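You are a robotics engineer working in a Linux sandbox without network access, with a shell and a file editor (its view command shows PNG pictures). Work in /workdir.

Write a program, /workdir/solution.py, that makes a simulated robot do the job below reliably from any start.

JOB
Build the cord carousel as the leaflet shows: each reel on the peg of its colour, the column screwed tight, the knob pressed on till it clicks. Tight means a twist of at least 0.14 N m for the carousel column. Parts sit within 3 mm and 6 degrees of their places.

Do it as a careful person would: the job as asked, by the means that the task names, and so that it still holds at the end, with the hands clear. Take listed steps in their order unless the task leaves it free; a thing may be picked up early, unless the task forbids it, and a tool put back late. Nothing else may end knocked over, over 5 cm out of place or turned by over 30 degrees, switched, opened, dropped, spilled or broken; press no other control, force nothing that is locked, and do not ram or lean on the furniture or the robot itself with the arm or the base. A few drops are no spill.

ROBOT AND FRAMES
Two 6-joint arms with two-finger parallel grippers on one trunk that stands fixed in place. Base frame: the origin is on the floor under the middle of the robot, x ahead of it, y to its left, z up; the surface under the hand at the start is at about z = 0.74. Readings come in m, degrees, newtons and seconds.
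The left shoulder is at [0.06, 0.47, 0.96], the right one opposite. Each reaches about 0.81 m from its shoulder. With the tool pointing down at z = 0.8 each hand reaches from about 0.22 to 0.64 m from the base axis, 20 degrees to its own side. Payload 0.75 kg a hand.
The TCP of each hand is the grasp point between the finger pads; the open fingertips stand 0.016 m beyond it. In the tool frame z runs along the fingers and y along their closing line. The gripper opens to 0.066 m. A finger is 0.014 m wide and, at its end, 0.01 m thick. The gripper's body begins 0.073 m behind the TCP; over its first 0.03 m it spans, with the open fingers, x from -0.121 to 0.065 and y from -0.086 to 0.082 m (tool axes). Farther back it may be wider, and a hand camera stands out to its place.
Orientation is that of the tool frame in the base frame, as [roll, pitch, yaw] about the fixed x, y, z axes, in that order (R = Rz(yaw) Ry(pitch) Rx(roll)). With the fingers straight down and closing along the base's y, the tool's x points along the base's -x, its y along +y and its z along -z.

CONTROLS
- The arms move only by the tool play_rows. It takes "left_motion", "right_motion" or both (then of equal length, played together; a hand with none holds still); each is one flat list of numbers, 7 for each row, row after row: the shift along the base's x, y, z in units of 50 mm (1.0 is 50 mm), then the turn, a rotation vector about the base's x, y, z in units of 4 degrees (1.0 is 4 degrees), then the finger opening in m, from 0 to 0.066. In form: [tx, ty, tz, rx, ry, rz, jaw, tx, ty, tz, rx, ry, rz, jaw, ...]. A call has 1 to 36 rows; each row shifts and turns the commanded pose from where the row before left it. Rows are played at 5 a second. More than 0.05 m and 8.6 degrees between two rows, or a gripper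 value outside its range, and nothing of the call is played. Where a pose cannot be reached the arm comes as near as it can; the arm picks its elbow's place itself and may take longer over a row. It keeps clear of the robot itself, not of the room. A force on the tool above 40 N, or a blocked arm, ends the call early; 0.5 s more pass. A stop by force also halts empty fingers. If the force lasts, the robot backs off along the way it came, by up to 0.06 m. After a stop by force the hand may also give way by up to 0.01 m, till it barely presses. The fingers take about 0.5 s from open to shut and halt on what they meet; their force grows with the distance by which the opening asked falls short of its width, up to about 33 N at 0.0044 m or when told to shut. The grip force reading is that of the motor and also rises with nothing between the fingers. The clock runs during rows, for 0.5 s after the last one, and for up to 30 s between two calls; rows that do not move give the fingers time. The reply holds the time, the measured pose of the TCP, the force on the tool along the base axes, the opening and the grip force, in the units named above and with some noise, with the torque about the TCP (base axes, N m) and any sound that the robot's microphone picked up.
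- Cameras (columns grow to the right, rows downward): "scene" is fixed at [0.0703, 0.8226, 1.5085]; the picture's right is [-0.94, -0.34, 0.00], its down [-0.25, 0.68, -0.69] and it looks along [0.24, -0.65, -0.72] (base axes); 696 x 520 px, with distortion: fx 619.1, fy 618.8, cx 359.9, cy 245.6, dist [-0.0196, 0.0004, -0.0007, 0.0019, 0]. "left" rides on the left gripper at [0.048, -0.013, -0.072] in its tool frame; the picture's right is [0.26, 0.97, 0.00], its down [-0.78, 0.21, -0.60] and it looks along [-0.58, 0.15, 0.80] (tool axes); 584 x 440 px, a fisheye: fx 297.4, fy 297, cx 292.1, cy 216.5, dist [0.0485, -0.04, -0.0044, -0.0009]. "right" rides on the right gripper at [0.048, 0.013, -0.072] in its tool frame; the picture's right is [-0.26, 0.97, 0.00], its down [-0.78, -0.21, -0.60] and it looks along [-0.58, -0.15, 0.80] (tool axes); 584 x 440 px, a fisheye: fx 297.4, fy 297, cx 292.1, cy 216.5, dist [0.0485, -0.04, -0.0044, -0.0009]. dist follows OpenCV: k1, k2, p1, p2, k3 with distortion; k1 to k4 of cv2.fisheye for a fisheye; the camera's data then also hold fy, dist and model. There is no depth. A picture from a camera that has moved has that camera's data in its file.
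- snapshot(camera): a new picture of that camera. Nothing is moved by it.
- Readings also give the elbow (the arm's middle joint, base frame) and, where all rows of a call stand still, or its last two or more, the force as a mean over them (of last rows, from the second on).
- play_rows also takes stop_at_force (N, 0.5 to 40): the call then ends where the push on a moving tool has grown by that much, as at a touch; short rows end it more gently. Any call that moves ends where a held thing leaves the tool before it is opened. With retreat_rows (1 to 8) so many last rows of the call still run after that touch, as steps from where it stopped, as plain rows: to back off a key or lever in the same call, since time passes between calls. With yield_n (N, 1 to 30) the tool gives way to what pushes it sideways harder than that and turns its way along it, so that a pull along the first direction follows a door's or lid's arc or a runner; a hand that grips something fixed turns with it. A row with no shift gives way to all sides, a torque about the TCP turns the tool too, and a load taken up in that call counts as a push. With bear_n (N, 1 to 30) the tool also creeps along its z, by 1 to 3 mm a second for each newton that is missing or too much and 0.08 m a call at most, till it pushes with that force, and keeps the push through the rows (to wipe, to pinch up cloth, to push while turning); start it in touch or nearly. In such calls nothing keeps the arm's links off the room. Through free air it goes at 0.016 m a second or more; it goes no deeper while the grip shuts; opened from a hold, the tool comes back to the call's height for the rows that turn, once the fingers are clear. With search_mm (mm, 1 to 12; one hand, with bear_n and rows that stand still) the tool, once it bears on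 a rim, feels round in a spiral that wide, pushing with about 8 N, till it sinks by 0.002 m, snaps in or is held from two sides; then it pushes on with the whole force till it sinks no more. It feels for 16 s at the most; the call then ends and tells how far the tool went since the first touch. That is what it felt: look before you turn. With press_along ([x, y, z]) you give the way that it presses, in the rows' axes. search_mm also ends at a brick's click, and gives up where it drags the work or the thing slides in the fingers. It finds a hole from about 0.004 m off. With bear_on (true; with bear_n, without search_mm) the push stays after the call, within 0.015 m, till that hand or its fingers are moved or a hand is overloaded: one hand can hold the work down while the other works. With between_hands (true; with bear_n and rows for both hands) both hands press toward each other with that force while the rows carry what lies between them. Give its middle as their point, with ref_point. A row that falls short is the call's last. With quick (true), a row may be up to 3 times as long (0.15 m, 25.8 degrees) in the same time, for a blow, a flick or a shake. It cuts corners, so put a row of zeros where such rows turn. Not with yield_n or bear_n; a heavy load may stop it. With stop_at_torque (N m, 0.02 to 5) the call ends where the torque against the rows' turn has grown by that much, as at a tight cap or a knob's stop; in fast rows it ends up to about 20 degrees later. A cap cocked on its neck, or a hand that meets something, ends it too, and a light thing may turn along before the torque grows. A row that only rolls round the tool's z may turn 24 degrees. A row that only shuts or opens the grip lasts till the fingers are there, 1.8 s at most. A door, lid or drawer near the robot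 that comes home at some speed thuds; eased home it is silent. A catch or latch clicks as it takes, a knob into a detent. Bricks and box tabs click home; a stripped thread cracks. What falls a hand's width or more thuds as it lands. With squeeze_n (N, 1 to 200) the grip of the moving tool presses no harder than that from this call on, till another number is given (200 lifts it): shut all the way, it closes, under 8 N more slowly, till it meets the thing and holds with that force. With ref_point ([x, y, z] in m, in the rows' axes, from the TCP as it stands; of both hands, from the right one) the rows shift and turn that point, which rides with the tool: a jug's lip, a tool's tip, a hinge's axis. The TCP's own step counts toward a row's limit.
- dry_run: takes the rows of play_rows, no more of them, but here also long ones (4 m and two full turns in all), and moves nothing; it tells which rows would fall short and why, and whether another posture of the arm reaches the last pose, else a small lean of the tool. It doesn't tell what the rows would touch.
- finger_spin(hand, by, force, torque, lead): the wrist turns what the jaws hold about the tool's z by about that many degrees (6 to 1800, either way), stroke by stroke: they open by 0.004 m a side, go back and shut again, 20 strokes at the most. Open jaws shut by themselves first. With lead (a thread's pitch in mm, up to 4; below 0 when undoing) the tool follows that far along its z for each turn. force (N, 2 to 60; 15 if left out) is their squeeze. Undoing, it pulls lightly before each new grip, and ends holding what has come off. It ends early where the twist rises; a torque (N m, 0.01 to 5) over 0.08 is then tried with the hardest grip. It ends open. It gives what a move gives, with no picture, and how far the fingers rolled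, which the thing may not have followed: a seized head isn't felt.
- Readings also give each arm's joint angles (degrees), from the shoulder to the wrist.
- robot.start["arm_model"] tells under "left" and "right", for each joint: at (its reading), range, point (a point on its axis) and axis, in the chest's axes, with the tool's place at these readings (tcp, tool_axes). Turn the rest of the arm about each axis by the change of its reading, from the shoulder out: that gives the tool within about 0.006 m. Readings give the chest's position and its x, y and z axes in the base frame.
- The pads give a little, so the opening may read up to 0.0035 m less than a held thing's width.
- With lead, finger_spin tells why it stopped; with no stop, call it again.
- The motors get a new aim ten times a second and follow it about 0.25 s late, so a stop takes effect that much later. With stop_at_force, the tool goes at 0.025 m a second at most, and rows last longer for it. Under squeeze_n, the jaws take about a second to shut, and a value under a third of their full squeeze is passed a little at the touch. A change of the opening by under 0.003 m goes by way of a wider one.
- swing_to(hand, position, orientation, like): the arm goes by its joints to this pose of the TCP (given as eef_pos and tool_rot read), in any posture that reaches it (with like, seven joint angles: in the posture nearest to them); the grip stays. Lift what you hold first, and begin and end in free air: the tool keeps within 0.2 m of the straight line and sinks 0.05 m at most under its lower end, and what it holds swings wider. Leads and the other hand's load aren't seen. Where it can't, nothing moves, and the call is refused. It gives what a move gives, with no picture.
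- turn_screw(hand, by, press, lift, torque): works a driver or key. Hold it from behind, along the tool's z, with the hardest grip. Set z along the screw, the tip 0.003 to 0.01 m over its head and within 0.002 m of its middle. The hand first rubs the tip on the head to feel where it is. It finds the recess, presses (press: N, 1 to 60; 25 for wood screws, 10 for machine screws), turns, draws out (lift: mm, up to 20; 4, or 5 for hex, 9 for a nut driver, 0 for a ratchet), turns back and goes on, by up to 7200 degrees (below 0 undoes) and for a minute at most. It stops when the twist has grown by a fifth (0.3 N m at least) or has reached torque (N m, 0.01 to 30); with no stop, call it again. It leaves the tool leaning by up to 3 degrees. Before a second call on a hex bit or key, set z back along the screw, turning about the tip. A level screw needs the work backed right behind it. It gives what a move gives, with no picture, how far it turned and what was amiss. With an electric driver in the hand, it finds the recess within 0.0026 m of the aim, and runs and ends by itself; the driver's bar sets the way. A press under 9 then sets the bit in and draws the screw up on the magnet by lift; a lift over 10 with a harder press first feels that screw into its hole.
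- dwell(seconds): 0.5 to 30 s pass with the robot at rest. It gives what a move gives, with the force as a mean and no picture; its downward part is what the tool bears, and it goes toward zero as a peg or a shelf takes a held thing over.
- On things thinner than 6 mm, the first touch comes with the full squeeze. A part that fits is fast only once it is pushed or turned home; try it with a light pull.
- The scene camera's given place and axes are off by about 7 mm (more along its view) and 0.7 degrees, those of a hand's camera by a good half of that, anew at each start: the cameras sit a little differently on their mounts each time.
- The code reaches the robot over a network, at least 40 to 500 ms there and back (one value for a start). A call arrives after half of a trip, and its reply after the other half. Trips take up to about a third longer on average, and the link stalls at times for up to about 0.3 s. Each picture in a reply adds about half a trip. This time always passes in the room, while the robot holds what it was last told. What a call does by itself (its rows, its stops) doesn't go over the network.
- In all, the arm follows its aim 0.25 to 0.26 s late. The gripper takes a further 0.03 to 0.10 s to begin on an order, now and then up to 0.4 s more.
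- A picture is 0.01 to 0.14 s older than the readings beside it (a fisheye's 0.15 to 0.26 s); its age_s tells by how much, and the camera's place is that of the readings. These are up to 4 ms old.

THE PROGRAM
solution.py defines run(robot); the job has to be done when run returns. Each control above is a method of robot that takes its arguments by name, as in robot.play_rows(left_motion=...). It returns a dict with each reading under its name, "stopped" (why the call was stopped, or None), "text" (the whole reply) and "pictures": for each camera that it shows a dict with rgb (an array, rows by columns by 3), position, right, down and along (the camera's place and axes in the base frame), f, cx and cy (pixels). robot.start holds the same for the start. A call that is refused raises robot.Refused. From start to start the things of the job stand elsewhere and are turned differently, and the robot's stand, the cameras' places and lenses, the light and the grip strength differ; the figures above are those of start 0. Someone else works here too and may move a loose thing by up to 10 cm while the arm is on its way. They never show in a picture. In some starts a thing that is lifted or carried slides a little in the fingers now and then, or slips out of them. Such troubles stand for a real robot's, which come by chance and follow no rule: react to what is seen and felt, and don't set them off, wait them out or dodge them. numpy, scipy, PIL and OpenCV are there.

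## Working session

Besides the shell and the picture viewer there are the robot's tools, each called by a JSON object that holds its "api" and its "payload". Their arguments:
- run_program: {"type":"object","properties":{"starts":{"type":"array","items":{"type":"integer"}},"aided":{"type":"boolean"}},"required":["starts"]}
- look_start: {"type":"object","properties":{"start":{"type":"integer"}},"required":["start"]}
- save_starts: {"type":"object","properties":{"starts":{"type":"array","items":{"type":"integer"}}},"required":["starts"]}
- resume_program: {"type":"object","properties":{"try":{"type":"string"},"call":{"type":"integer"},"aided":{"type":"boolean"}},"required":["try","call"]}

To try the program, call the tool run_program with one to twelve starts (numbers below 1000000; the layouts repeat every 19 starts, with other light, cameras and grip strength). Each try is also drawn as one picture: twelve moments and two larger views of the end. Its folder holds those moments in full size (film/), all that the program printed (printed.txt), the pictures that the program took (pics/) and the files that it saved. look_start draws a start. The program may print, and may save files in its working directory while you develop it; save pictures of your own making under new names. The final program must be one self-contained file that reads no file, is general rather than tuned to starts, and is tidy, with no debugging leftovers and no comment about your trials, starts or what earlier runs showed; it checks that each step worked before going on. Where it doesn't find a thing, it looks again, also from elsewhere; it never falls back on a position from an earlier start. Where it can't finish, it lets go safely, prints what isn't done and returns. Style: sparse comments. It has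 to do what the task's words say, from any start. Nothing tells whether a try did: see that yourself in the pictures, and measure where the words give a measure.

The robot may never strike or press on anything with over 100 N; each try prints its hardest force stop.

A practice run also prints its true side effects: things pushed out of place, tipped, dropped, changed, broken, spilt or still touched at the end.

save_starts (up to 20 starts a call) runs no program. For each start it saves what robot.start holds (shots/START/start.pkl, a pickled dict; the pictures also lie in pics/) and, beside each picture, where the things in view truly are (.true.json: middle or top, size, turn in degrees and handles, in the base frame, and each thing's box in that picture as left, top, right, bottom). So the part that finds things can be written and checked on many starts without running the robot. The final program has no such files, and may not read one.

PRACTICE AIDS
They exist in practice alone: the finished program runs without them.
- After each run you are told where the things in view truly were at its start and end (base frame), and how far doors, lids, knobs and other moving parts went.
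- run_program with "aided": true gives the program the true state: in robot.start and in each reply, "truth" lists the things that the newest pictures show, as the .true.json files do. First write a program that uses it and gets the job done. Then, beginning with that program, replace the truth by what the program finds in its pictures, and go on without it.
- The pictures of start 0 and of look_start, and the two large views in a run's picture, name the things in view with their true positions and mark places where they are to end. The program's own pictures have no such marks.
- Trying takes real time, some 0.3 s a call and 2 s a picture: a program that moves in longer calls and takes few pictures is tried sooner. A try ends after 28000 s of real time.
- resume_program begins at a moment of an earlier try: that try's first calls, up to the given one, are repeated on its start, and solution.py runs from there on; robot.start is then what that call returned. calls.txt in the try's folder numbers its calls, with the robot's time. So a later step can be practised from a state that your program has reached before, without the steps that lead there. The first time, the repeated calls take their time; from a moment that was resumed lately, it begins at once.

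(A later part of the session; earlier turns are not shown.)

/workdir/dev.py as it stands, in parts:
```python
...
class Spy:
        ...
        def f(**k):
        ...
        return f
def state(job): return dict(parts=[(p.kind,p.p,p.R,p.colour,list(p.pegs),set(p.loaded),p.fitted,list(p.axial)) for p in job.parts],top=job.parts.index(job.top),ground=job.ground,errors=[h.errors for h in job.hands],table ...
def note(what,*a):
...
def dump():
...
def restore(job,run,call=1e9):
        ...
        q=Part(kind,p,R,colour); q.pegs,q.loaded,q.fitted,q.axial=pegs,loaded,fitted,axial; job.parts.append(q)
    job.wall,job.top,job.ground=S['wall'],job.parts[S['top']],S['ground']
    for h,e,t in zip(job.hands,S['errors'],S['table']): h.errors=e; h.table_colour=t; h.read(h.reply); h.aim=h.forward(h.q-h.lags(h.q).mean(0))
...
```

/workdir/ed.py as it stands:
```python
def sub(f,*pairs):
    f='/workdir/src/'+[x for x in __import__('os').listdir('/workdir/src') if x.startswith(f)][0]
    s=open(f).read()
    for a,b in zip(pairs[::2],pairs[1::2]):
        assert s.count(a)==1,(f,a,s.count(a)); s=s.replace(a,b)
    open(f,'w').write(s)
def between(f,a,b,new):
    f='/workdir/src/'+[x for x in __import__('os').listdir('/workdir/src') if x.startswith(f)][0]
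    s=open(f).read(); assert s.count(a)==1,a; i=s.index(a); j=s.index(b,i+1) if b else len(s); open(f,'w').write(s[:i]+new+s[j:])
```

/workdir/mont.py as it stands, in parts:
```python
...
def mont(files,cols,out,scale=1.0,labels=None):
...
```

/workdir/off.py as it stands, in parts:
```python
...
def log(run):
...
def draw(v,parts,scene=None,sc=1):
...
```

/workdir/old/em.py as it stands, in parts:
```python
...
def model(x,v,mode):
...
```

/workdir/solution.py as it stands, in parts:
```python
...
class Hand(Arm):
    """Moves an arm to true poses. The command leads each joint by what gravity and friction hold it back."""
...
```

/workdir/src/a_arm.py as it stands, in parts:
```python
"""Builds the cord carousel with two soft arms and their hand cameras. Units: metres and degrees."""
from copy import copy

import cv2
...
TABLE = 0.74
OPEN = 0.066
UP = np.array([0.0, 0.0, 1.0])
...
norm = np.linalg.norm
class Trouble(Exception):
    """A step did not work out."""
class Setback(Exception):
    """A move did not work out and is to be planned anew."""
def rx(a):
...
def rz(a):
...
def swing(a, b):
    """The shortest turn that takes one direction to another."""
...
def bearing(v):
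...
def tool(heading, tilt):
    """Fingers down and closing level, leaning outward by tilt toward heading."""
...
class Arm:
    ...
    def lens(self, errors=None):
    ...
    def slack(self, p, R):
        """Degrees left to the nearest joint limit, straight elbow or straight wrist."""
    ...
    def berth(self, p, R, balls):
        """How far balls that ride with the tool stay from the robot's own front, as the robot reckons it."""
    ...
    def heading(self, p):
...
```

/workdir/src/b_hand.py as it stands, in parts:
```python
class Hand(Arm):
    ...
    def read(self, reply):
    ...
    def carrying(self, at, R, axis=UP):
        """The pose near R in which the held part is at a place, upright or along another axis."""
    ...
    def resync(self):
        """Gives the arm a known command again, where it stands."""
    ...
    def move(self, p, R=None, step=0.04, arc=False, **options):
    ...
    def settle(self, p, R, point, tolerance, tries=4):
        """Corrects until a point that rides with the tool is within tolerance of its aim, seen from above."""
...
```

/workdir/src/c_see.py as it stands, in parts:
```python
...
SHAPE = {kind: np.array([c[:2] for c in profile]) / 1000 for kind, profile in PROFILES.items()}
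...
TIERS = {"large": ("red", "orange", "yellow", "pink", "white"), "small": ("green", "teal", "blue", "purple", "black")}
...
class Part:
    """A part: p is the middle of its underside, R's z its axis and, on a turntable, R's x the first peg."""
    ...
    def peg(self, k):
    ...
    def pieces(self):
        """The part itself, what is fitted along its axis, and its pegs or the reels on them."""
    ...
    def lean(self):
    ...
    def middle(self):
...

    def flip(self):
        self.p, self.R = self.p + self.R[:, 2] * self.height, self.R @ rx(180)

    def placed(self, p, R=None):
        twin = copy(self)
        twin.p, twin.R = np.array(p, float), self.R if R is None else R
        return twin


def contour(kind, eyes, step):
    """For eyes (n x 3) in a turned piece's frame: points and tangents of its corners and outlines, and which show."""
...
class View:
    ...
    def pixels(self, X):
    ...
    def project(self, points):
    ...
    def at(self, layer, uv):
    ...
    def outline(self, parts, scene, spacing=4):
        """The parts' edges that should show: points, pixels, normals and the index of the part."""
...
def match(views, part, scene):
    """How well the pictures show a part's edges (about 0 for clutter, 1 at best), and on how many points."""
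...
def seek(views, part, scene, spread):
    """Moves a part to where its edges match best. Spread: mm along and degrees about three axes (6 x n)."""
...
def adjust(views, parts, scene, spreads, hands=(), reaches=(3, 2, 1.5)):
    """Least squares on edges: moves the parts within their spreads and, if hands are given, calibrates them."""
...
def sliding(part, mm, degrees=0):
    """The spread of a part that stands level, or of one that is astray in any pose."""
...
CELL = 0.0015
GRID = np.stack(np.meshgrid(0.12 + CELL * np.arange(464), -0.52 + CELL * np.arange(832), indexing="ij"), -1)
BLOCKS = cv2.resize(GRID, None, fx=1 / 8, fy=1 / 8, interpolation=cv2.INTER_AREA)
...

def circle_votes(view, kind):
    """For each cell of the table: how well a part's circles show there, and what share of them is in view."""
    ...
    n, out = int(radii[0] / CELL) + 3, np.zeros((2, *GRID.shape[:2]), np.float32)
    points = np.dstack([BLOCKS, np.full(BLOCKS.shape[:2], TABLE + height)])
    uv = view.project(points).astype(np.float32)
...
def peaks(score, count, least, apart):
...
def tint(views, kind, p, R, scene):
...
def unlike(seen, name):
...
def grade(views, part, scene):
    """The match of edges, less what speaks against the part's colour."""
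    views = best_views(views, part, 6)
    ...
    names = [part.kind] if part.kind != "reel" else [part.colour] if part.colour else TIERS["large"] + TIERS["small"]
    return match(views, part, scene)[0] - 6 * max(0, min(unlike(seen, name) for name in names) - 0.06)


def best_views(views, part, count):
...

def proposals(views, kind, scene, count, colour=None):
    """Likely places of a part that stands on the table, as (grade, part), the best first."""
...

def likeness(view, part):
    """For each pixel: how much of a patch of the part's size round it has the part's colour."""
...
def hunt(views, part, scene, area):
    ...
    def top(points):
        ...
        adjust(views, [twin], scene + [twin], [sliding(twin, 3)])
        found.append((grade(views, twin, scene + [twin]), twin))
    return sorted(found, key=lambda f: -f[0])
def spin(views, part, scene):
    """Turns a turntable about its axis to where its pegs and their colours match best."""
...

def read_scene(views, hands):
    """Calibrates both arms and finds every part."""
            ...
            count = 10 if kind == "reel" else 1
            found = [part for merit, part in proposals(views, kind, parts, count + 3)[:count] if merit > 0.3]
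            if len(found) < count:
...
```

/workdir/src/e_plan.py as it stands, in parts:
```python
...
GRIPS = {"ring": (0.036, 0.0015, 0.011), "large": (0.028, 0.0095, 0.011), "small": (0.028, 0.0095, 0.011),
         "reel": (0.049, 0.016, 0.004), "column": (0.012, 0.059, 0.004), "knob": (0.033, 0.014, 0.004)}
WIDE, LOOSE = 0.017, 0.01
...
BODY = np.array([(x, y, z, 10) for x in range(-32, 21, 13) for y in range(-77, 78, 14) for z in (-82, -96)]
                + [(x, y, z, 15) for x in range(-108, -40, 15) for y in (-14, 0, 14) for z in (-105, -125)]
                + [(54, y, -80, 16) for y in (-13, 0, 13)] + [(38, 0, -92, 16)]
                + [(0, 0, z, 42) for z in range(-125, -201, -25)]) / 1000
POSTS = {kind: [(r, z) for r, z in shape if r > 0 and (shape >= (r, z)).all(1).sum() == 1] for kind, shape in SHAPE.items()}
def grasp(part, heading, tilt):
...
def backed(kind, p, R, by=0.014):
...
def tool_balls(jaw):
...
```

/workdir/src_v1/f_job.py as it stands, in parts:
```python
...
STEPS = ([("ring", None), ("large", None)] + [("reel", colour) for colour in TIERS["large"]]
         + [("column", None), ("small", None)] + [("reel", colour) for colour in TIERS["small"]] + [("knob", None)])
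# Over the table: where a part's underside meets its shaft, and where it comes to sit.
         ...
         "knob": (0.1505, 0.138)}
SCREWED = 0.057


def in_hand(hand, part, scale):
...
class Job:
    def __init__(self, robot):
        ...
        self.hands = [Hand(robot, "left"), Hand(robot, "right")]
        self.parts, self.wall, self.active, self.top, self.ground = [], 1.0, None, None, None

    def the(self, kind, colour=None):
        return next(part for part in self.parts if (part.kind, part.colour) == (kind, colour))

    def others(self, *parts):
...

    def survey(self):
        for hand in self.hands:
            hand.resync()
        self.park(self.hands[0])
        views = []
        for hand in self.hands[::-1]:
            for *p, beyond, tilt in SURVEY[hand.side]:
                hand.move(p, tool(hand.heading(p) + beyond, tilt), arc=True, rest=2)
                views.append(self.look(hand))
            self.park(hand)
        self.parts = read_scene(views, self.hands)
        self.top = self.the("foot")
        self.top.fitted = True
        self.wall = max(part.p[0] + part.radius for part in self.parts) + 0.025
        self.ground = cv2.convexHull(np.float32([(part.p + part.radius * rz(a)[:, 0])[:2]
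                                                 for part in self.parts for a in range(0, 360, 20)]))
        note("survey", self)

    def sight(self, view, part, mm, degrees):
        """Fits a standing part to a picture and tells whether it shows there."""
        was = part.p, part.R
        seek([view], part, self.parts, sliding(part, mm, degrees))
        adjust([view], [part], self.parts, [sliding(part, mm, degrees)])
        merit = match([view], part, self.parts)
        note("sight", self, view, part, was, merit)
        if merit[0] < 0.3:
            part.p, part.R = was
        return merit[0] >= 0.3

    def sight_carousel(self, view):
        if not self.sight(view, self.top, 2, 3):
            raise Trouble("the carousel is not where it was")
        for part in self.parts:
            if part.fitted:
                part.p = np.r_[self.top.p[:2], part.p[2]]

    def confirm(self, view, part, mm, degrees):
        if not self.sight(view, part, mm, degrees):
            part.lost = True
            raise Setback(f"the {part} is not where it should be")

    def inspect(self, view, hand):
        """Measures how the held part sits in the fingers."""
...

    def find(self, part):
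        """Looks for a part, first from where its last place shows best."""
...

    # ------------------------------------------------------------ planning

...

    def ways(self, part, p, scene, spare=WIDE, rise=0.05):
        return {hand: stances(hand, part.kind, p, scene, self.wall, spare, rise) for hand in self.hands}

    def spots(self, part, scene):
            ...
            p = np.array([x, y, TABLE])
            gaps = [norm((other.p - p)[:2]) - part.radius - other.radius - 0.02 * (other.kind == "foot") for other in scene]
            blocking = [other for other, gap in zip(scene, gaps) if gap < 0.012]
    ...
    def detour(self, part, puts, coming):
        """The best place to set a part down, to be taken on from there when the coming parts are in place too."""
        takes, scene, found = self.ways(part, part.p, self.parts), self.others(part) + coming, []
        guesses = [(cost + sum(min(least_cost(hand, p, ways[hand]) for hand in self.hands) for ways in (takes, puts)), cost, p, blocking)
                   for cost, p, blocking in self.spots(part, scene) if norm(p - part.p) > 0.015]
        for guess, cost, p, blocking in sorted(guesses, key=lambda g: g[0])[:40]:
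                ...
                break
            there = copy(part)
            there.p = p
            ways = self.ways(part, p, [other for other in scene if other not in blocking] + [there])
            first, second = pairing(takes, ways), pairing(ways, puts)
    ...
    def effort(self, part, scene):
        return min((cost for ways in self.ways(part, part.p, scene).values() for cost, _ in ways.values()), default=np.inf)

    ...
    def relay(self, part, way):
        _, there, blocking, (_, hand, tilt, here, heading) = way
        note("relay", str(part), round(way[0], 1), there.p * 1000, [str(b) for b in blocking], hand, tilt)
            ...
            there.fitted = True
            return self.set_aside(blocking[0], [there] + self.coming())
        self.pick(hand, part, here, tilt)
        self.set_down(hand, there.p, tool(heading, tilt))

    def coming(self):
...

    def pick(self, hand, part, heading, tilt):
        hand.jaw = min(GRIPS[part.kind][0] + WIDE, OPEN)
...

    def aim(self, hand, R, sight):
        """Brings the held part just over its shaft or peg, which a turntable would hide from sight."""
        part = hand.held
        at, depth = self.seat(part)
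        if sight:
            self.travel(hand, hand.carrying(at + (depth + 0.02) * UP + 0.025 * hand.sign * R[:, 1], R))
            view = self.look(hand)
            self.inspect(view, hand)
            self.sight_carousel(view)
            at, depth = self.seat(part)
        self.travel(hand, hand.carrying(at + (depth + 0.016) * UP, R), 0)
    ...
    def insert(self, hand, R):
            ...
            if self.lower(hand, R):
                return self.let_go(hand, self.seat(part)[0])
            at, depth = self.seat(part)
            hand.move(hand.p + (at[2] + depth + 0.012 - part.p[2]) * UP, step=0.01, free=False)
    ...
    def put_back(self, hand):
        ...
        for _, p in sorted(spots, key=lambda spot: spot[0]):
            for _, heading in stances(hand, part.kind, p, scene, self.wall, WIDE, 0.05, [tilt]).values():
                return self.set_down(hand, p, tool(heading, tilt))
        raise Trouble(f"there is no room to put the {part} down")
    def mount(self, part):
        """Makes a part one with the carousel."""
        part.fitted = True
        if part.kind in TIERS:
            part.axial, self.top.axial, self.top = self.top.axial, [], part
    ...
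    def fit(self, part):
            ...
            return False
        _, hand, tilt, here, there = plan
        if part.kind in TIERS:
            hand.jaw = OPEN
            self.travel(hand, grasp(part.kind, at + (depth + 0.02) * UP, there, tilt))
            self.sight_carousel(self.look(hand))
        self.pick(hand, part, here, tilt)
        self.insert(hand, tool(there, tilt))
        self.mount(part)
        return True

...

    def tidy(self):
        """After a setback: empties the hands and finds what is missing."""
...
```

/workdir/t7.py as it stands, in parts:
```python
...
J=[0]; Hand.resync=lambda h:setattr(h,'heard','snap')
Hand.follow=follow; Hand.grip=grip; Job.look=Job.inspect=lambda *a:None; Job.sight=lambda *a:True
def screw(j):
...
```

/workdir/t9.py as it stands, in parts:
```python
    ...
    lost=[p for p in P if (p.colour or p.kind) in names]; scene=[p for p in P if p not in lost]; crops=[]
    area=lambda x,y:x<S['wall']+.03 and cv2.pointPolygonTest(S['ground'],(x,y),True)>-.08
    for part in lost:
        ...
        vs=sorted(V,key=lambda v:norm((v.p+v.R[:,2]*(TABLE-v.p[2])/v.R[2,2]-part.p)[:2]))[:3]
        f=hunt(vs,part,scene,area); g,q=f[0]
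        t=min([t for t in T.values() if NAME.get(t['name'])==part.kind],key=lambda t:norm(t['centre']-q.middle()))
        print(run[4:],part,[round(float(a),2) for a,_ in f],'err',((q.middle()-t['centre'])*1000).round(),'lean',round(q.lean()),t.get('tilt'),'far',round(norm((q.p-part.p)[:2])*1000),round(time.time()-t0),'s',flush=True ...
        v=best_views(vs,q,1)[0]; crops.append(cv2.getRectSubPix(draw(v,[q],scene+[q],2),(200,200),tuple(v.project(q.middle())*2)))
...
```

View /workdir/v/a.png

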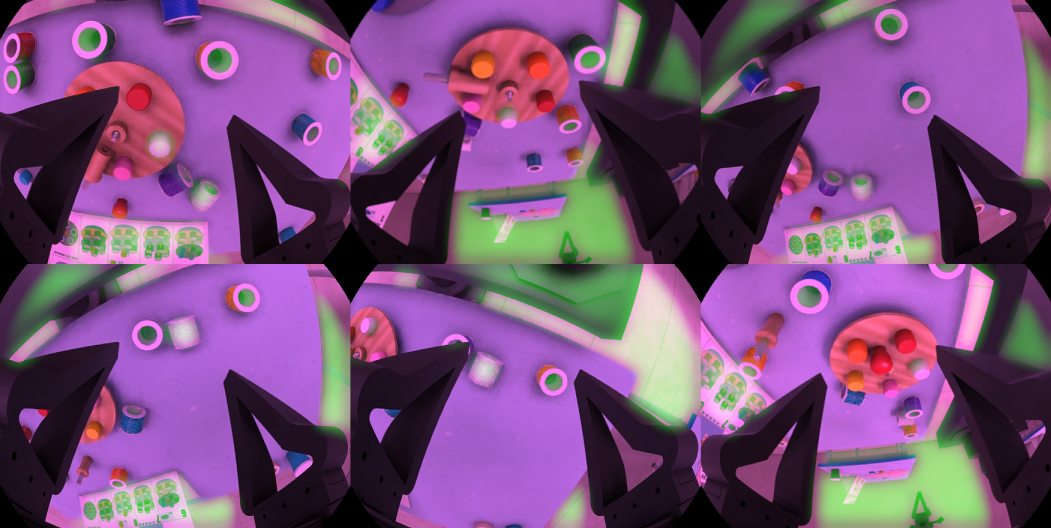

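```bash
cd /workdir; cat > e4.py <<'E'
from ed import *
between('c','def hunt(','def spin(','''class Clues:
    """What some pictures tell of a lost part: its colour, and the edges that no known part accounts for."""

    def __init__(self, views, part, scene):
        self.views, self.part = views, part
        self.likes, self.fields = [likeness(view, part) for view in views], []
        for view in views:
            fresh = np.ones(view.clear.shape, np.uint8)
            for u, v in view.outline(scene, scene, 2)[1].round().astype(int).tolist():
                cv2.circle(fresh, (u, v), 2, 0, -1)
            self.fields.append({blur: view.field(blur) * fresh for blur in (1.0, 2.0, 3.0)})

    def colour(self, middles):
        total, count = 0, 0.5
        for view, like in zip(self.views, self.likes):
            uv = view.project(middles)
            seen = view.at(view.clear, uv) & (norm(middles - view.p, axis=1) < 0.45)
            total, count = total + seen * view.at(like, uv), count + seen
        return total / count

    def merit(self, middles, R, blur):
        part, total, count = self.part, 0, 25
        p = middles - part.height / 2 * R[..., 2]
        for view, field in zip(self.views, self.fields):
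            points, along, shows = contour(part.kind, np.einsum("ni,nij->nj", view.p - p, R), 0.004 + part.radius / 8)
            to_view = R.transpose(0, 2, 1) @ view.R
            points = points @ to_view + ((p - view.p) @ view.R)[:, None]
            uv = view.pixels(points)
            d = (view.pixels(points + 1e-4 * along @ to_view) - uv) @ [1, -1j]
            shows &= view.at(view.clear, uv) & (norm(p - view.p, axis=1) < 0.45)[:, None]
            total = total - (shows * (view.at(field[blur], uv) * d / (d.conj() + 1e-12)).real).sum(1)
            count = count + shows.sum(1)
        return total / count + 0.2 * self.colour(middles)


def beneath(points, scene):
    """The height of whatever stands under these points."""
    tops = np.full(GRID.shape[:2], TABLE, np.float32)
    for x, y, r, z in sorted(Room(scene, 1).posts, key=lambda post: post[3]):
        cv2.circle(tops, (((y, x) - GRID[0, 0, ::-1]) / CELL).astype(int).tolist(), max(int(r / CELL) - 2, 0), z, -1)
    i, j = np.moveaxis(((points[..., :2] - GRID[0, 0]) / CELL).astype(int), -1, 0)
    return tops[np.clip(i, 0, len(tops) - 1), np.clip(j, 0, tops.shape[1] - 1)]


def hunt(views, part, scene, cells, near, reach, count=50000):
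    """Likely poses of a part that may lie anyhow on the table or on other parts, as (grade, part), the best first."""
    rng, half, clues = np.random.default_rng(0), part.height / 2, Clues(views, part, scene)
    cells = np.c_[cells, beneath(cells, scene) + min(part.radius, half)]
    weight = (clues.colour(cells) ** 3 + 0.002) * np.exp(-norm((cells - near)[:, :2], axis=1) / reach)
    middles = cells[rng.choice(len(cells), count, p=weight / weight.sum())] + rng.uniform(-0.0025, 0.0025, (count, 3))
    leans = rng.uniform(0, 30, count) if part.kind in TIERS else rng.choice([0, 90, 90, 90, 25, 50, 75, 105], count)
    R = Rotation.from_euler("yz", np.c_[leans, rng.uniform(0, 360, count)], degrees=True).as_matrix()
    hull = np.array([rz(a) @ [r, 0, z - half] for a in range(0, 360, 30)
                     for r, z in POSTS[part.kind] + [(SHAPE[part.kind][:2, 0].max(), 0)]]) @ R.transpose(0, 2, 1)
    middles[:, 2] = (beneath(middles[:, None] + hull, scene) - hull[..., 2]).max(1)
    merits = np.concatenate([clues.merit(middles[k:k + 2000], R[k:k + 2000], 3.0) for k in range(0, count, 2000)])
    merits -= 0.03 * norm((middles - near)[:, :2], axis=1) / reach
    found = []
    for _ in range(10):
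        k = merits.argmax()
        alike = (norm((middles - middles[k])[:, :2], axis=1) < 0.02) & (R[..., 2] @ R[k, :, 2] > 0.85)
        best = np.argsort(-np.where(alike, merits, -9))[:30]
        merits[alike], m, A = -9, middles[best], R[best]
        for step, blur in ((0.004, 3.0), (0.003, 2.0), (0.002, 2.0), (0.001, 1.0), (0.0005, 1.0)):
            shift, tip = step * rng.normal(size=(2, 750, 3)) * (np.arange(750) >= 30)[:, None]
            m = np.resize(m, (750, 3)) + shift
            A = Rotation.from_rotvec(tip / max(part.radius, 0.03)).as_matrix() @ np.resize(A, (750, 3, 3))
            best = np.argsort(-clues.merit(m, A, blur))[:30]
            m, A = m[best], A[best]
        twin = part.placed(m[0] - half * A[0, :, 2], A[0])
        twin.astray = True
        if part.kind in TIERS:
            spin(views, twin, scene + [twin])
        adjust(views, [twin], scene + [twin], [sliding(twin, 3)])
        found.append((grade(views, twin, scene + [twin]) - 10 / (match(views, twin, scene + [twin])[1] + 10), twin))
    return sorted(found, key=lambda f: -f[0])


''')
E
python e4.py; python - <<'E'
s=open('t9.py').read()
s=s.replace("area=lambda x,y:x<S['wall']+.03 and cv2.pointPolygonTest(S['ground'],(x,y),True)>-.08","area=np.array([(x,y) for x,y in GRID[::3,::3].reshape(-1,2) if x<S['wall']+.02 and cv2.pointPolygonTest(S['ground'],(x,y),True)>-.08])")
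s=s.replace("hunt(vs,part,scene,area)","hunt(vs,part,scene,area,part.p,.08)").replace("for a,_ in f]","for a,_ in f[:5]]")
open('t9.py','w').write(s)
E
export OMP_NUM_THREADS=1; (python t9.py 018_start0 018_start11 > o0.txt 2>&1 & python t9.py 018_start9 > o1.txt 2>&1; wait); cat o0.txt o1.txt
cat > t11.py <<'E'
from vw import *
L=log('018_start5'); S=get(L,33)[2]; P=parts_of(S)
print([l for l in open('runs/018_start5/notes.txt')][18:24])
V=[get(L,k)[0] for k in range(33,37)]; part=[p for p in P if p.kind=='large'][0]; scene=[p for p in P if p is not part]
area=np.array([(x,y) for x,y in GRID[::3,::3].reshape(-1,2) if x<S['wall']+.02 and cv2.pointPolygonTest(S['ground'],(x,y),True)>-.08])
t=time.time(); f=hunt(V[:3],part,scene,area,np.array([.48,.2,.74]),.08); print(time.time()-t,[(round(g,2),(q.middle()*1000).round(),round(q.lean())) for g,q in f[:5]])
print([t for e in L if e[0]=='snapshot' for t in e[2]['truth'] if 'large' in t['name']][-1])
q=f[0][1]; mont([draw(v,[q],scene+[q]) for v in V[:3]],3,'v/a.png',.7); print(q.pegs,[q.peg(k) for k in range(5)])
E
python t11.py
```

```text
start0 pink reel [0.76, 0.67, 0.1, 0.07, -0.05] err [-0.  0.  0.] lean 1 0 far 2 13 s
start0 purple reel [0.56, 0.55, 0.29, 0.28, 0.1] err [ 2.  3. -5.] lean 89 90 far 94 14 s
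start0 white reel [0.49, 0.45, 0.42, 0.39, 0.39] err [-2.  2.  0.] lean 88 90 far 101 16 s
start0 teal reel [0.78, 0.78, -0.06, -0.14, -0.19] err [-4.  2.  0.] lean 1 0 far 97 17 s
start0 blue reel [0.62, 0.62, 0.51, 0.5, 0.44] err [-4.  2. -3.] lean 88 91 far 107 16 s
start0 black reel [0.79, 0.64, 0.58, 0.2, 0.19] err [-2.  1.  0.] lean 2 0 far 41 16 s
start0 column [0.5, 0.32, 0.2, 0.18, 0.18] err [-2.  2.  0.] lean 85 85 far 12 20 s
start0 knob [0.72, 0.72, 0.68, 0.67, 0.66] err [-2.  2.  1.] lean 3 0 far 2 13 s
start11 pink reel [0.79, 0.52, 0.49, 0.38, 0.29] err [-3. -0.  1.] lean 1 0 far 46 12 s
start11 black reel [0.66, 0.65, 0.64, 0.33, 0.31] err [-3. -0. -1.] lean 94 90 far 59 14 s
start11 red reel [0.71, 0.62, -0.03, -1.34, -1.37] err [-2.  0.  1.] lean 2 180 far 136 14 s
start11 white reel [0.48, 0.39, 0.35, 0.32, 0.3] err [0. 1. 0.] lean 89 90 far 40 14 s
start11 green reel [0.83, 0.7, 0.55, -0.6, -0.64] err [-2.  1.  1.] lean 1 0 far 9 15 s
start11 purple reel [0.8, 0.72, 0.54, 0.52, -0.05] err [-1.  1.  0.] lean 1 0 far 75 13 s
start11 teal reel [0.67, 0.64, 0.37, 0.02, -0.13] err [-1.  1. -1.] lean 93 90 far 36 12 s
start11 column [0.58, 0.5, 0.3, 0.28, 0.27] err [ 1. -0. -3.] lean 1 0 far 3 17 s
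start11 knob [0.59, 0.34, 0.25, -0.92, -1.12] err [-1.  0.  1.] lean 1 0 far 42 14 s
start9 black reel [0.68, 0.59, 0.45, 0.4, 0.37] err [-2. -4. -2.] lean 91 90 far 42 12 s
start9 purple reel [0.62, 0.54, 0.38, -0.35, -0.44] err [12. -4. -6.] lean 3 180 far 128 13 s
start9 green reel [0.6, 0.59, 0.41, 0.41, -0.12] err [ 2. -1. -1.] lean 86 89 far 81 15 s
start9 pink reel [0.62, 0.59, 0.37, 0.31, 0.3] err [ 1. -5. -2.] lean 93 90 far 74 16 s
start9 teal reel [0.55, 0.53, 0.52, 0.33, 0.31] err [ 7. -3. -7.] lean 94 90 far 23 16 s
start9 blue reel [0.7, 0.06, -0.37, -0.63, -0.63] err [ 1. -5. -0.] lean 1 0 far 12 17 s
start9 column [0.59, 0.36, 0.19, 0.18, 0.12] err [ 1. -6. -1.] lean 0 0 far 1 17 s
start9 knob [0.57, 0.49, 0.45, 0.45, 0.42] err [ 3. -4.  1.] lean 3 0 far 1 14 s
["73 142 plan large turntable (0.0, 'left', 0)\n", '75 156 sight p29 foot [ 1.4 -0.9  0. ] [0. 0. 0.] (0.78, 240.0)\n', '77 160 sight p30 large turntable [-0.2  0.7  0. ] [0.  0.  0.1] (0.76, 441.0)\n', '79 162 sight p31 large turntable [ 0.2 -0.1  0. ] [ 0.   0.  -0.1] (0.7, 471.0)\n', '79 162 grasp left [-1.3 -1.7 -0.9]\n', '82 166 shut left 26.7\n']
27.447704553604126 [(np.float64(0.75), array([494., 190., 778.]), 16), (np.float64(0.75), array([494., 190., 778.]), 16), (np.float64(0.64), array([495., 190., 780.]), 15), (np.float64(0.63), array([494., 189., 778.]), 11), (np.float64(0.58), array([495., 191., 778.]), 13)]
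{'name': 'large turntable', 'centre': [0.496, 0.187, 0.782], 'size': [0.192, 0.192, 0.034], 'yaw': 146.0, 'tilt': 16, 'foot_top_z': [0.738, 0.826]}
['white', 'red', 'orange', 'yellow', 'pink'] [array([0.55, 0.18, 0.75]), array([0.53, 0.24, 0.77]), array([0.45, 0.24, 0.78]), array([0.43, 0.17, 0.78]), array([0.49, 0.13, 0.76])]
```

View /workdir/v/a.png

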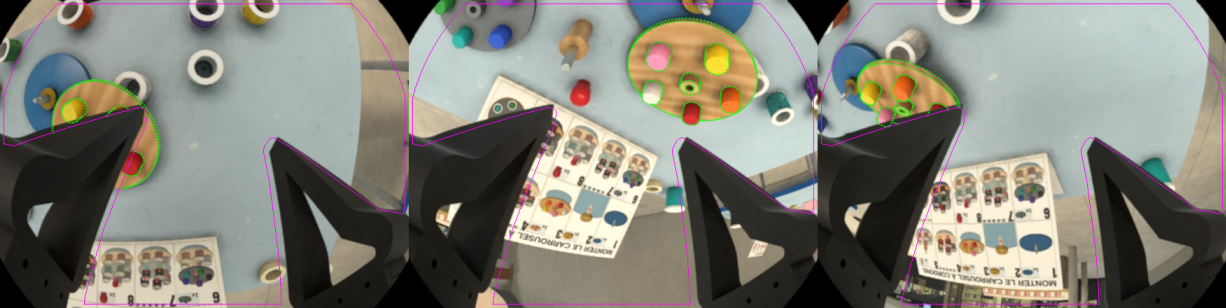

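```bash
cd /workdir; cat > e5.py <<'E'
from ed import *
sub('c','''def circle_votes(view, kind):''','''def circle_votes(view, kind, level=TABLE):''',
 '''np.full(BLOCKS.shape[:2], TABLE + height)''','''np.full(BLOCKS.shape[:2], level + height)''',
 '''proposals(views, kind, parts, count + 3)''','''proposals(views, Part(kind, TABLE * UP), parts, count + 3)''',
 '''    def flip(self):
        self.p, self.R = self.p + self.R[:, 2] * self.height, self.R @ rx(180)

    def placed(self, p, R=None):
        twin = copy(self)
        twin.p, twin.R = np.array(p, float), self.R if R is None else R
        return twin
''','''    def flip(self):
        self.p, self.R = self.p + self.R[:, 2] * self.height, self.R @ rx(180)

    def placed(self, p, R=None):
        """A copy of the part that stands upright at a place, or is astray there in the pose given."""
        twin = copy(self)
        twin.p, twin.astray = np.array(p, float), R is not None
        twin.R = R if twin.astray else swing(self.R[:, 2], UP) @ self.R
        return twin
''','''        twin.astray = True
        if part.kind in TIERS:''','''        if part.kind in TIERS:''')
between('c','def proposals(','def likeness(','''def proposals(views, model, scene, count):
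    """Likely places of a part that stands upright at the model's height, as (grade, part), the best first."""
    votes, share = sum(circle_votes(view, model.kind, model.p[2]) for view in views)
    score = votes / (np.maximum(share, 0.5) + 0.2)
    for other in scene:
        if abs(other.p[2] - model.p[2]) < 0.02 and not other.astray:
            score[norm(GRID - other.p[:2], axis=2) < other.radius + model.radius - 0.006] = 0
    found = []
    for xy in peaks(score, count, 0.2, model.radius):
        part = model.placed([*xy, model.p[2]])
        near = best_views(views, part, 4)
        spin(near[:2], part, [part])
        seek(near, part, scene + [part], sliding(part, 2, 2))
        found.append((grade(views, part, scene + [part]), part))
    return sorted(found, key=lambda f: -f[0])


''')
between('c','def spin(','def read_scene(','''def spin(views, part, scene, loyalty=0.0):
    """Turns a turntable about its axis to where its pegs and their colours match best."""
    def merit(angle, colours):
        part.R = R @ rz(angle)
        misfits = [unlike(tint(views, kind, p, part.R, scene), name) for (kind, p), name in zip(part.pieces()[-5:], colours)]
        return match(views, part, scene)[0] - sum(misfits) + loyalty * (angle == 0)

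    if part.kind in TIERS:
        for angles, colours in [(range(-36, 36, 4), [])] + [(range(0, 360, 72), part.pegs)] * bool(part.pegs):
            R = part.R
            part.R = R @ rz(max(angles, key=lambda angle: merit(angle, colours)))


''')
sub('c','''        if part.kind in TIERS:
            spin(views, twin, scene + [twin])
''','''        spin(views, twin, scene + [twin])
''',
'''    return match(views, part, scene)[0] - 6 * max(0, min(unlike(seen, name) for name in names) - 0.06)
''','''    merit, count = match(views, part, scene)
    return merit - 6 / (count + 10) - 6 * max(0, min(unlike(seen, name) for name in names) - 0.06)
''','''grade(views, twin, scene + [twin]) - 10 / (match(views, twin, scene + [twin])[1] + 10), twin''','''grade(views, twin, scene + [twin]), twin''',
'''    """The match of edges, less what speaks against the part's colour."""''','''    """The match of edges, less what scant evidence and a wrong colour speak against it."""''')

between('f','    def survey(self','    def inspect(self','''    def survey(self):
        """Looks the table over with both hands, and again from other places if that was not enough."""
        for hand in self.hands:
            hand.resync()
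        self.park(self.hands[0])
        for shift in (0, 1, -1):
            views = []
            for hand in self.hands[::-1]:
                for *p, beyond, tilt in SURVEY[hand.side]:
                    p = p + shift * np.array([0.015, 0.025, 0])
                    with suppress(Setback):
                        hand.move(p, tool(hand.heading(p) + beyond + 12 * shift, tilt), arc=True, rest=2)
                    views.append(self.look(hand))
                self.park(hand)
            try:
                self.parts = read_scene(views, self.hands)
                break
            except Trouble:
                if shift == -1:
                    raise
        self.top = self.the("foot")
        self.top.fitted = True
        self.wall = max(part.p[0] + part.radius for part in self.parts) + 0.025
        self.ground = cv2.convexHull(np.float32([(part.p + part.radius * rz(a)[:, 0])[:2]
                                                 for part in self.parts for a in range(0, 360, 20)]))
        note("survey", self)

    def sight(self, view, part, mm, degrees, least=0.3):
        """Fits a part to a picture and tells whether it shows there."""
        was, scene = (part.p, part.R), self.others()
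        for again in (False, True):
            seek([view], part, scene, sliding(part, mm, degrees))
            adjust([view], [part], scene, [sliding(part, mm, degrees)])
            R = part.R
            if part is self.top and not again:
                spin([view], part, scene, 0.06)
            if np.allclose(part.R, R):
                break
        merit = match([view], part, scene)
        note("sight", self, view, part, was, merit)
        if merit[0] < least:
            part.p, part.R = was
        for other in self.parts:
            if other.fitted:
                other.p = np.r_[self.top.p[:2], other.p[2]]
        return merit[0] >= least

    def confirm(self, view, part, mm=2, degrees=3):
        if not self.sight(view, part, mm, degrees):
            part.lost = True
            raise Setback(f"the {part} is not where it should be")

    def review(self, view, near):
        """Checks the loose parts round a place that a picture shows well. Tells whether they are all there."""
        gone = []
        for part in self.others():
            if not part.fitted and norm((part.p - near)[:2]) < 0.15 + part.radius:
                merit, count = match([view], part, self.others())
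                if count > 70 and merit < 0.25 and not self.sight(view, part, 3, 4, 0.28):
                    gone.append(part)
        for part in gone:
            part.lost = True
        return not gone

''')
between('f','    def find(self','    # ------------------------------------------------------------ planning','''    def posts(self, point, count):
        """Hands and clear poses, well apart, from which a camera has a good sight of a point."""
        room, balls, options, chosen = Room(self.others(), self.wall), tool_balls(OPEN), [], []
        for hand, beyond, tilt in product(self.hands, range(-90, 91, 30), (-20, 0, 20, 35)):
            (place, axes), R = hand.lens(), tool(hand.heading(point) + beyond, tilt)
            eye = point - 0.21 * R @ axes @ [0, -0.3, 1]
            p = eye - R @ place
            p[2] = max(p[2], TABLE + 0.14)
            if hand.slack(p, R) > 3 and hand.berth(p, R, BODY) > 0 and room.gap(hand, p, R, balls) > 0.03:
                options.append((awkwardness(hand, p, R) + 4 * (hand is not self.active), eye, hand, (p, R)))
        for option in sorted(options, key=lambda option: option[0]):
            if all(norm(option[1] - other[1]) > 0.08 for other in chosen):
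                chosen.append(option)
        return [option[2:] for option in chosen[:count]]

    def tour(self, posts):
        views = []
        for hand, pose in sorted(posts, key=lambda post: post[0] is not self.active):
            hand.jaw = OPEN
            self.travel(hand, pose)
            views.append(self.look(hand))
            if not self.top.lost and match(views[-1:], self.top, self.others())[1] > 250:
                self.sight(views[-1], self.top, 2, 3)
        return views

    def locate(self, part, views):
        """The part as these pictures and, if it does not just stand on the table, some closer ones show it."""
        scene = [other for other in self.others() if not (part.fitted and other.fitted)]
        found = proposals(views, part.placed([0, 0, part.p[2] if part.fitted else TABLE]), scene, 3)
        note("find", str(part), [(round(float(g), 2), f.p * 1000) for g, f in found])
        if found and found[0][0] > (0.35 if part.fitted else 0.55):
            return found[0][1]
        if part.fitted:
            return None
        cells = np.array([xy for xy in GRID[::3, ::3].reshape(-1, 2)
                          if xy[0] < self.wall + 0.05 and cv2.pointPolygonTest(self.ground, xy, True) > -0.12])
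        merit, guess = max(found + hunt(views, part, scene, cells, part.p, 0.08), key=lambda f: f[0])
        note("hunt", merit, guess.middle() * 1000, guess.lean())
        if merit < 0.25:
            return None
        views[:] = self.tour(self.posts(guess.middle(), 3)) or views
        merit, guess = hunt(views, part, scene, cells, guess.middle(), 0.012)[0]
        note("close", merit, guess.middle() * 1000, guess.lean())
        if part.kind in TWO_ENDED and guess.lean() > 90:
            guess.flip()
        if guess.lean() < (3 if part.kind in TIERS else 9) and beneath(guess.p, scene) < TABLE + 0.001 > guess.p[2] - 0.01:
            guess = guess.placed([*guess.middle()[:2], TABLE])
        return guess if merit > 0.38 else None

    def find(self, part):
        """Looks for a lost part round its last known place, and then ever farther off."""
        last = np.r_[part.p[:2], beneath(part.p, self.others())]
        places = [np.r_[xy, TABLE] for xy in GRID[30::100, ::100].reshape(-1, 2)
                  if cv2.pointPolygonTest(self.ground, xy, True) > -0.06]
        for place in [last] + sorted(places, key=lambda p: norm(p - last)):
            views = self.tour(self.posts(place, 3 if place is last else 2))
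            found = views and self.locate(part, views)
            if found:
                part.p, part.R, part.astray, part.lost = found.p, found.R, found.astray, False
                adjust(views, [part], self.others(), [sliding(part, 3, 3)])
                for view in views:
                    self.review(view, part.p)
                note("found", self, view, part, (last, part.R), part.lean(), part.astray)
                return
        raise Trouble(f"the {part} is not to be found")

''')
sub('f','''    def ways(self, part, p, scene, spare=WIDE, rise=0.05):
        return {hand: stances(hand, part.kind, p, scene, self.wall, spare, rise) for hand in self.hands}
''','''    def seated(self, part):
        at = self.seat(part)[0]
        return part.kind != "knob" and part.lean() < 8 and norm((part.p - at)[:2]) < 0.005 and abs(part.p[2] - at[2]) < 0.007

    def ways(self, part, scene, spare=WIDE, rise=0.05):
        return {hand: stances(hand, part, scene, self.wall, spare, rise) for hand in self.hands}
''',
'''norm((other.p - p)[:2]) - part.radius''','''norm((other.middle() - p)[:2]) - part.radius''',
'''self.ways(part, part.p, self.parts), self.others(part) + coming, []''','''self.ways(part, self.others()), self.others(part) + coming, []
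        if not any(takes.values()):
            return None''',
'''            there = copy(part)
            there.p = p
            ways = self.ways(part, p, [other''','''            there = part.placed(p)
            ways = self.ways(there, [other''',
'''if norm(p - part.p) > 0.015]''','''if part.astray or norm(p - part.p) > 0.015]''',
'''self.ways(part, part.p, scene).values()''','''self.ways(part, scene).values()''',
'''(_, hand, tilt, here, heading) = way''','''(_, hand, tilt, take, put) = way''',
'''        self.pick(hand, part, here, tilt)
        self.set_down(hand, there.p, tool(heading, tilt))
''','''        self.pick(hand, part, take)
        self.set_down(hand, there, put[1])

    def rescue(self, part):
        """One move toward standing a part that is astray on the table again."""
        coming = self.coming() if self.the("ring", fitted=True) else []
        way = self.detour(part, self.onward(part), coming)
        if part.kind in TWO_ENDED and part.lean() > 60:
            part.flip()
            other = self.detour(part, self.onward(part), coming)
            if other and (not way or other[0] < way[0]):
                way = other
            else:
                part.flip()
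        if way:
            self.relay(part, way)
        elif not self.lay(part):
            self.unblock(part, coming)

    def lay(self, part):
        """Moves a lying part to an open place where it can be stood up. Tells whether there is one."""
        scene, lying = self.others(part), part.R[:, 2]
        grips = [grasp(part, heading, tilt) for heading in range(0, 360, 12) for tilt in (-90, -75, -60, 60, 75, 90)]
        if part.kind == "reel":
            turns = [tool(bearing(lying) + side, tilt) for side in (-90, 90) for tilt in range(-30, 46, 15)]
            turns = [swing(R[:, 1], lying * np.sign(R[:, 1] @ lying)) @ R for R in turns]
            grips += [(part.middle() - 0.019 * R[:, 2], R) for R in turns]
        takes = [(best_stance(hand, part, grips, Room(self.others(), self.wall), WIDE, 0.05), hand) for hand in self.hands]
        for (_, take), hand in sorted([option for option in takes if option[0]], key=lambda option: option[0][0]):
            spots = [(cost + 10 * abs(norm((p - hand.shoulder)[:2]) - 0.45) + 2 * norm(p - part.p), p)
                     for cost, p, blocking in self.spots(part, scene) if not blocking]
            for (_, p), beyond in product(sorted(spots, key=lambda spot: spot[0])[:30], (0, 180, 40, -40, 140, -140)):
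                axis = rz(hand.heading(p) + beyond)[:, 0]
                Z = rz(bearing(axis) - bearing(lying))
                Z = swing(Z @ lying, axis) @ Z
                there = part.placed(p + part.radius * UP - part.height / 2 * axis, Z @ part.R)
                put = there.p + Z @ (take[0] - part.p), Z @ take[1]
                if best_stance(hand, there, [put], Room(scene, self.wall), WIDE, 0.05) and self.effort(there, scene) < 7:
                    note("lay", str(part), hand, p * 1000, beyond)
                    self.pick(hand, part, take)
                    self.set_down(hand, there, put[1])
                    return True
        return False
''')
between('f','    def pick(self','    def aim(self','''    def pick(self, hand, part, pose):
        width, shift, R = GRIPS[part.kind][0], (pose[0] - part.p) @ part.R, part.R.T @ pose[1]

        def stance():
            return part.p + part.R @ shift, part.R @ R

        hand.jaw = min(width + WIDE, OPEN)
        self.travel(hand, backed(part.kind, *pose))
        view = self.look(hand)
        self.confirm(view, part, 2, 2)
        if not self.review(view, part.p):
            raise Setback(f"something near the {part} has been moved")
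        hand.move(*stance(), step=0.02, rest=2)
        self.confirm(self.look(hand), part, 1, 1)
        note("grasp", hand, (hand.p - stance()[0]) * 1000)
        hand.settle(*stance(), np.zeros(3), 0.0015, 2)
        hand.grip(0)
        note("shut", hand, hand.opening * 1000)
        if not width - 0.008 < hand.opening < width + 0.003:
            part.lost = True
            hand.grip(width + WIDE)
            raise Setback(f"the grip on the {part} failed")
        hand.take(part)
        hand.move(hand.p + (0.035 if part.astray else 0.02) * UP, step=0.015, rest=2)
        self.inspect(self.look(hand), hand)

    def let_go(self, hand, level):
        """Leaves the held part where it is, on a level, and draws back for a look at it."""
        part, hand.held = hand.held, None
        hand.grip(GRIPS[part.kind][0] + LOOSE)
        part.astray = part.lean() > 45
        if not part.astray:
            part.p, part.R = np.r_[part.p[:2], level], rz(bearing(part.R[:, 0]))
        hand.move(*backed(part.kind, hand.p, hand.R), step=0.015, rest=2)
        return self.look(hand)

    def set_down(self, hand, there, R):
        part = hand.held
        self.travel(hand, hand.carrying(there.p + 0.015 * UP, R, there.R[:, 2]))
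        self.inspect(self.look(hand), hand)
        hand.move(*hand.carrying(there.p + 0.006 * UP, R, there.R[:, 2]), step=0.008)
        for z in (0.0015, 0.004, 0.007):
            hand.move(*hand.carrying(there.p - z * UP, R, there.R[:, 2]), step=0.008, free=False, rest=1)
            note("set", hand, (part.p - there.p) * 1000)
            if part.p[2] - there.p[2] < 0.0015:
                break
        self.confirm(self.let_go(hand, TABLE), part, 1.5, 2)

''')
sub('f','''            self.sight_carousel(view)
            at, depth''','''            self.confirm(view, self.top)
            at, depth''',
'''                return self.let_go(hand, self.seat(part)[0])
''','''                view = self.let_go(hand, self.seat(part)[0][2])
                if part.kind != "knob":
                    self.confirm(view, part, 1.5, 2)
                return
''',
'''            for _, heading in stances(hand, part.kind, p, scene, self.wall, WIDE, 0.05, [tilt]).values():
                return self.set_down(hand, p, tool(heading, tilt))''','''            for _, put in stances(hand, part.placed(p), scene, self.wall, WIDE, 0.05, [tilt]).values():
                return self.set_down(hand, part.placed(p), put[1])''',
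'''        part.fitted = True
        if part.kind in TIERS:''','''        part.fitted, part.astray = True, False
        part.p, part.R = self.seat(part)[0], rz(bearing(part.R[:, 0]))
        if part.kind in TIERS:''',
'''        at, depth = self.seat(part)
        puts = self.ways(part, at, self.others(part), LOOSE, depth + 0.02)
        plan = pairing(self.ways(part, part.p, self.parts), puts)''','''        if self.seated(part):
            return True
        at, depth = self.seat(part)
        puts = self.ways(part.placed(at), self.others(part), LOOSE, depth + 0.02)
        plan = pairing(self.ways(part, self.parts), puts)''',
'''        _, hand, tilt, here, there = plan''','''        _, hand, _, take, put = plan''',
'''            self.travel(hand, grasp(part.kind, at + (depth + 0.02) * UP, there, tilt))
            self.sight_carousel(self.look(hand))
        self.pick(hand, part, here, tilt)
        self.insert(hand, tool(there, tilt))
        self.mount(part)
''','''            self.travel(hand, (put[0] + (depth + 0.02) * UP, put[1]))
            self.confirm(self.look(hand), self.top)
        self.pick(hand, part, take)
        self.insert(hand, put[1])
''',
'''            self.sight_carousel(self.look(hand))
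            flange[:2]''','''            self.confirm(self.look(hand), self.top)
            flange[:2]''',
'''    def the(self, kind, colour=None):
        return next(part for part in self.parts if (part.kind, part.colour) == (kind, colour))
''','''    def the(self, kind, colour=None):
        return next(part for part in self.parts if (part.kind, part.colour) == (kind, colour))
''',
'''self.coming() if self.the("ring", fitted=True) else []''','''self.coming()''',
'''self.parts, self.wall, self.active, self.top, self.ground = [], 1.0, None, None, None''','''self.parts, self.wall, self.steps = [], 1.0, list(STEPS)
        self.active = self.top = self.ground = None''',
'''[("column", None), ("small", None)]''','''[("column", None), ("screw", None), ("small", None)]''',
'''SCREWED = 0.057
''','''SCREWED = 0.057
TWO_ENDED = ("reel", "ring")
''')
between('f','    def tidy(self',None,'''    def tidy(self, due):
        """One move toward empty hands and every part in its known place. Tells whether there was nothing to do."""
        for hand in self.hands:
            if hand.held:
                self.put_back(hand)
        while any(part.lost for part in self.parts):
            self.find(max((part for part in self.parts if part.lost), key=lambda part: part.radius))
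        strays = [part for part in self.parts if part.astray and not (part is due and self.seated(part))]
        if strays:
            self.rescue(max(strays, key=lambda part: part.middle()[2]))
        return not strays

    def persist(self, step, due=None):
        """Repeats a step until it reports that it is done."""
        for _ in range(25):
            try:
                if self.tidy(due) and step():
                    return
            except Setback as setback:
                note("setback", str(setback))
        raise Trouble("too many setbacks")

    def build(self):
        while self.steps:
            kind, colour = self.steps[0]
            if kind in ("large", "column"):
                self.persist(self.make_room)
            if kind == "screw":
                self.persist(self.screw)
            else:
                part = self.the(kind, colour)
                self.persist(lambda: self.fit(part), part)
                self.mount(part)
            self.steps.pop(0)

    def withdraw(self):
        """Sets down what is still held, or lowers it onto what is beneath, and takes the hands clear."""
        for hand in self.hands:
            with suppress(Trouble, Setback, self.robot.Refused):
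                if hand.held:
                    self.put_back(hand)
            with suppress(Setback, self.robot.Refused):
                if hand.held:
                    hand.move(np.r_[hand.p[:2], TABLE + 0.02], step=0.01, free=False, stop_at_force=15)
            with suppress(Trouble, Setback, self.robot.Refused):
                if hand.jaw == 0:
                    hand.held = None
                    hand.grip(hand.opening + LOOSE)
                if hand is self.active:
                    self.park(hand)
''')
sub('a','''from copy import copy
''','''from contextlib import suppress
from copy import copy
from itertools import product
''')
E
python e5.py; cat > x4.py <<'E'
def run(robot):
    robot=Spy(robot); job=Job(robot)
    try: job.survey(); job.build(); print('done')
    except Trouble as e: print('TROUBLE',e)
    except Exception: print(traceback.format_exc()[-600:])
    finally: job.withdraw(); dump()
E
python - <<'E'
s=open('t7.py').read()
s=s.replace("Job.sight=lambda *a:True","Job.sight=Job.review=lambda *a:True")
open('t7.py','w').write(s)
s=open('dev.py').read()
s=s.replace("wall=job.wall)","wall=job.wall,steps=list(job.steps),flags=[(p.lost,p.astray) for p in job.parts])")
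s=s.replace("    job.wall,job.top,job.ground=","    job.steps=S.get('steps',job.steps)\n    for q,f in zip(job.parts,S.get('flags',[])): q.lost,q.astray=f\n    job.wall,job.top,job.ground=")
open('dev.py','w').write(s)
E
export OMP_NUM_THREADS=1; (timeout 570 python t7.py 0 > o0.txt 2>&1 &  timeout 570 python t7.py 1 > o1.txt 2>&1; wait); cat o0.txt o1.txt | sed -E 's/ [a-z]{3}:[lr]-?[0-9]{1,2}( |$)/ /g; s/ [a-z]{3}:[lr]-?[0-9]{1,2}( |$)/ /g'
```

```text
0 77 ora:l0 whi:- [whi 0 r0] [blu 1 l0] S:l0/280 blu:l0 
2 60 red:r30(6.6) whi:l0 [blu 1 r0] S:l0/280 blu:r0 
4 57 ora:l0 [col 1 l0] S:l0/280 blu:l0 
6 72 ora:r23 [col 3 l23] S:l0/280 blu:l8 
8 50 [bla 2 l-20] yel:l0 col:r48(13.1) S:l0/280 blu:r23 
10 52 ora:l-10 yel:- [col 0 l0] col:l0 S:l0/280 blu:l0 
12 48 ora:l-10 yel:- [yel 1 r0] col:l16 S:l0/280 blu:l0 
14 51 ora:l0 [col 2 l16] S:l0/280 sma:- [sma 15 r30 B1] [pur 8 r0] sma:- [sma 11 r30] blu:l0 pur:r36(6.8) bla:r42(9.6) 
16 37 ora:l0 col:r0 S:l0/280 blu:r0 
1 61 ora:r8 col:r42(10.1) S:l0/280 blu:l0 pur:r42(10.1) [pur 0 r0] 
3 64 ora:l0 [gre 0 l0] S:l0/280 sma:- [sma 4 r16] blu:r48(12.0) [blu 0 r0] pur:r36(7.0) 
5 87 ora:l0 [gre 0 l0] [col 4 l23] S:l0/280 blu:l16 pur:r36(6.8) kno:l42(10.2)
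7 68 rin:l42(13.7) yel:l0 S:l0/280 sma:r42(9.7) pur:r48(16.5) [pur 0 r0] 
9 61 [kno 8 l36] yel:l8 pin:r30(6.4) S:l0/280 blu:r23 pur:- [pur 4 r0] 
11 51 ora:l0 col:l16 S:l0/280 sma:r36(7.0) gre:- [gre 0 r0] pur:l0 
13 43 ora:r0 col:r0 S:r0/280 blu:l23 
15 56 [bla 0 l0] red:l36(8.4) whi:l0 S:l0/280 sma:r42(11.7) tea:- [tea 3 r23] bla:l0 kno:l30(6.9)
17 63 rin:l42(10.7) yel:l30(9.0) whi:r30(6.3) S:l23/100 blu:r42(9.0) 
```

```bash
cd /workdir; cat > x7.py <<'E'
CHANCE={'reel':.5,'ring':.5,'knob':.7,'column':.6,'large':.4,'small':.4}
def inject(job,seed):
    rng=np.random.default_rng(seed); tried=set(); plain=Hand.rows
    def rows(hand,rows,**k):
        part=hand.held
        if part and len(rows)>=10 and not k and str(part) not in tried:
            tried.add(str(part))
            if rng.random()<CHANCE[part.kind]:
                n=rng.integers(2,len(rows)-2); rows=[list(r) for r in rows[:n+3]]+[[0]*7]*4
                for r in rows[n:n+3]: r[6]=min(OPEN,GRIPS[part.kind][0]+.006)
                note('drop',str(part),n)
        return plain(hand,rows,**k)
    Hand.rows=rows
def run(robot):
    robot=Spy(robot); job=Job(robot); inject(job,int(robot.start['left_eef_pos'][0]*1e4))
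    try: job.survey(); job.build(); print('done')
    except Trouble as e: print('TROUBLE',e)
    except Exception: print(traceback.format_exc()[-600:])
    finally: job.withdraw(); dump()
E
cat src/*.py dev.py x7.py > solution.py; cat > rep.sh <<'E'
cd /workdir; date; n=${1:-$(ls runs | tail -1 | cut -c1-3)}
for d in runs/$n*; do echo == $d $(tail -1 $d/printed.txt | cut -c1-100); grep -E " (!|setback|felt|drop|found|lay${2}) " $d/notes.txt | grep -v -E 'heard: snap|thud' | sed 's/; the commanded pose.*//; s/found p\([0-9]*\) \([a-z ]*\)\[\([^]]*\)\] \[[^]]*\]/found p\1 \2[\3]/; s/setback the //; s/ is not where it should be/ GONE/; s/ slipped out of the fingers/ SLIP/' | cut -c1-130; grep twists $d/notes.txt | tail -1; done
E
```

```text
(no output)
```

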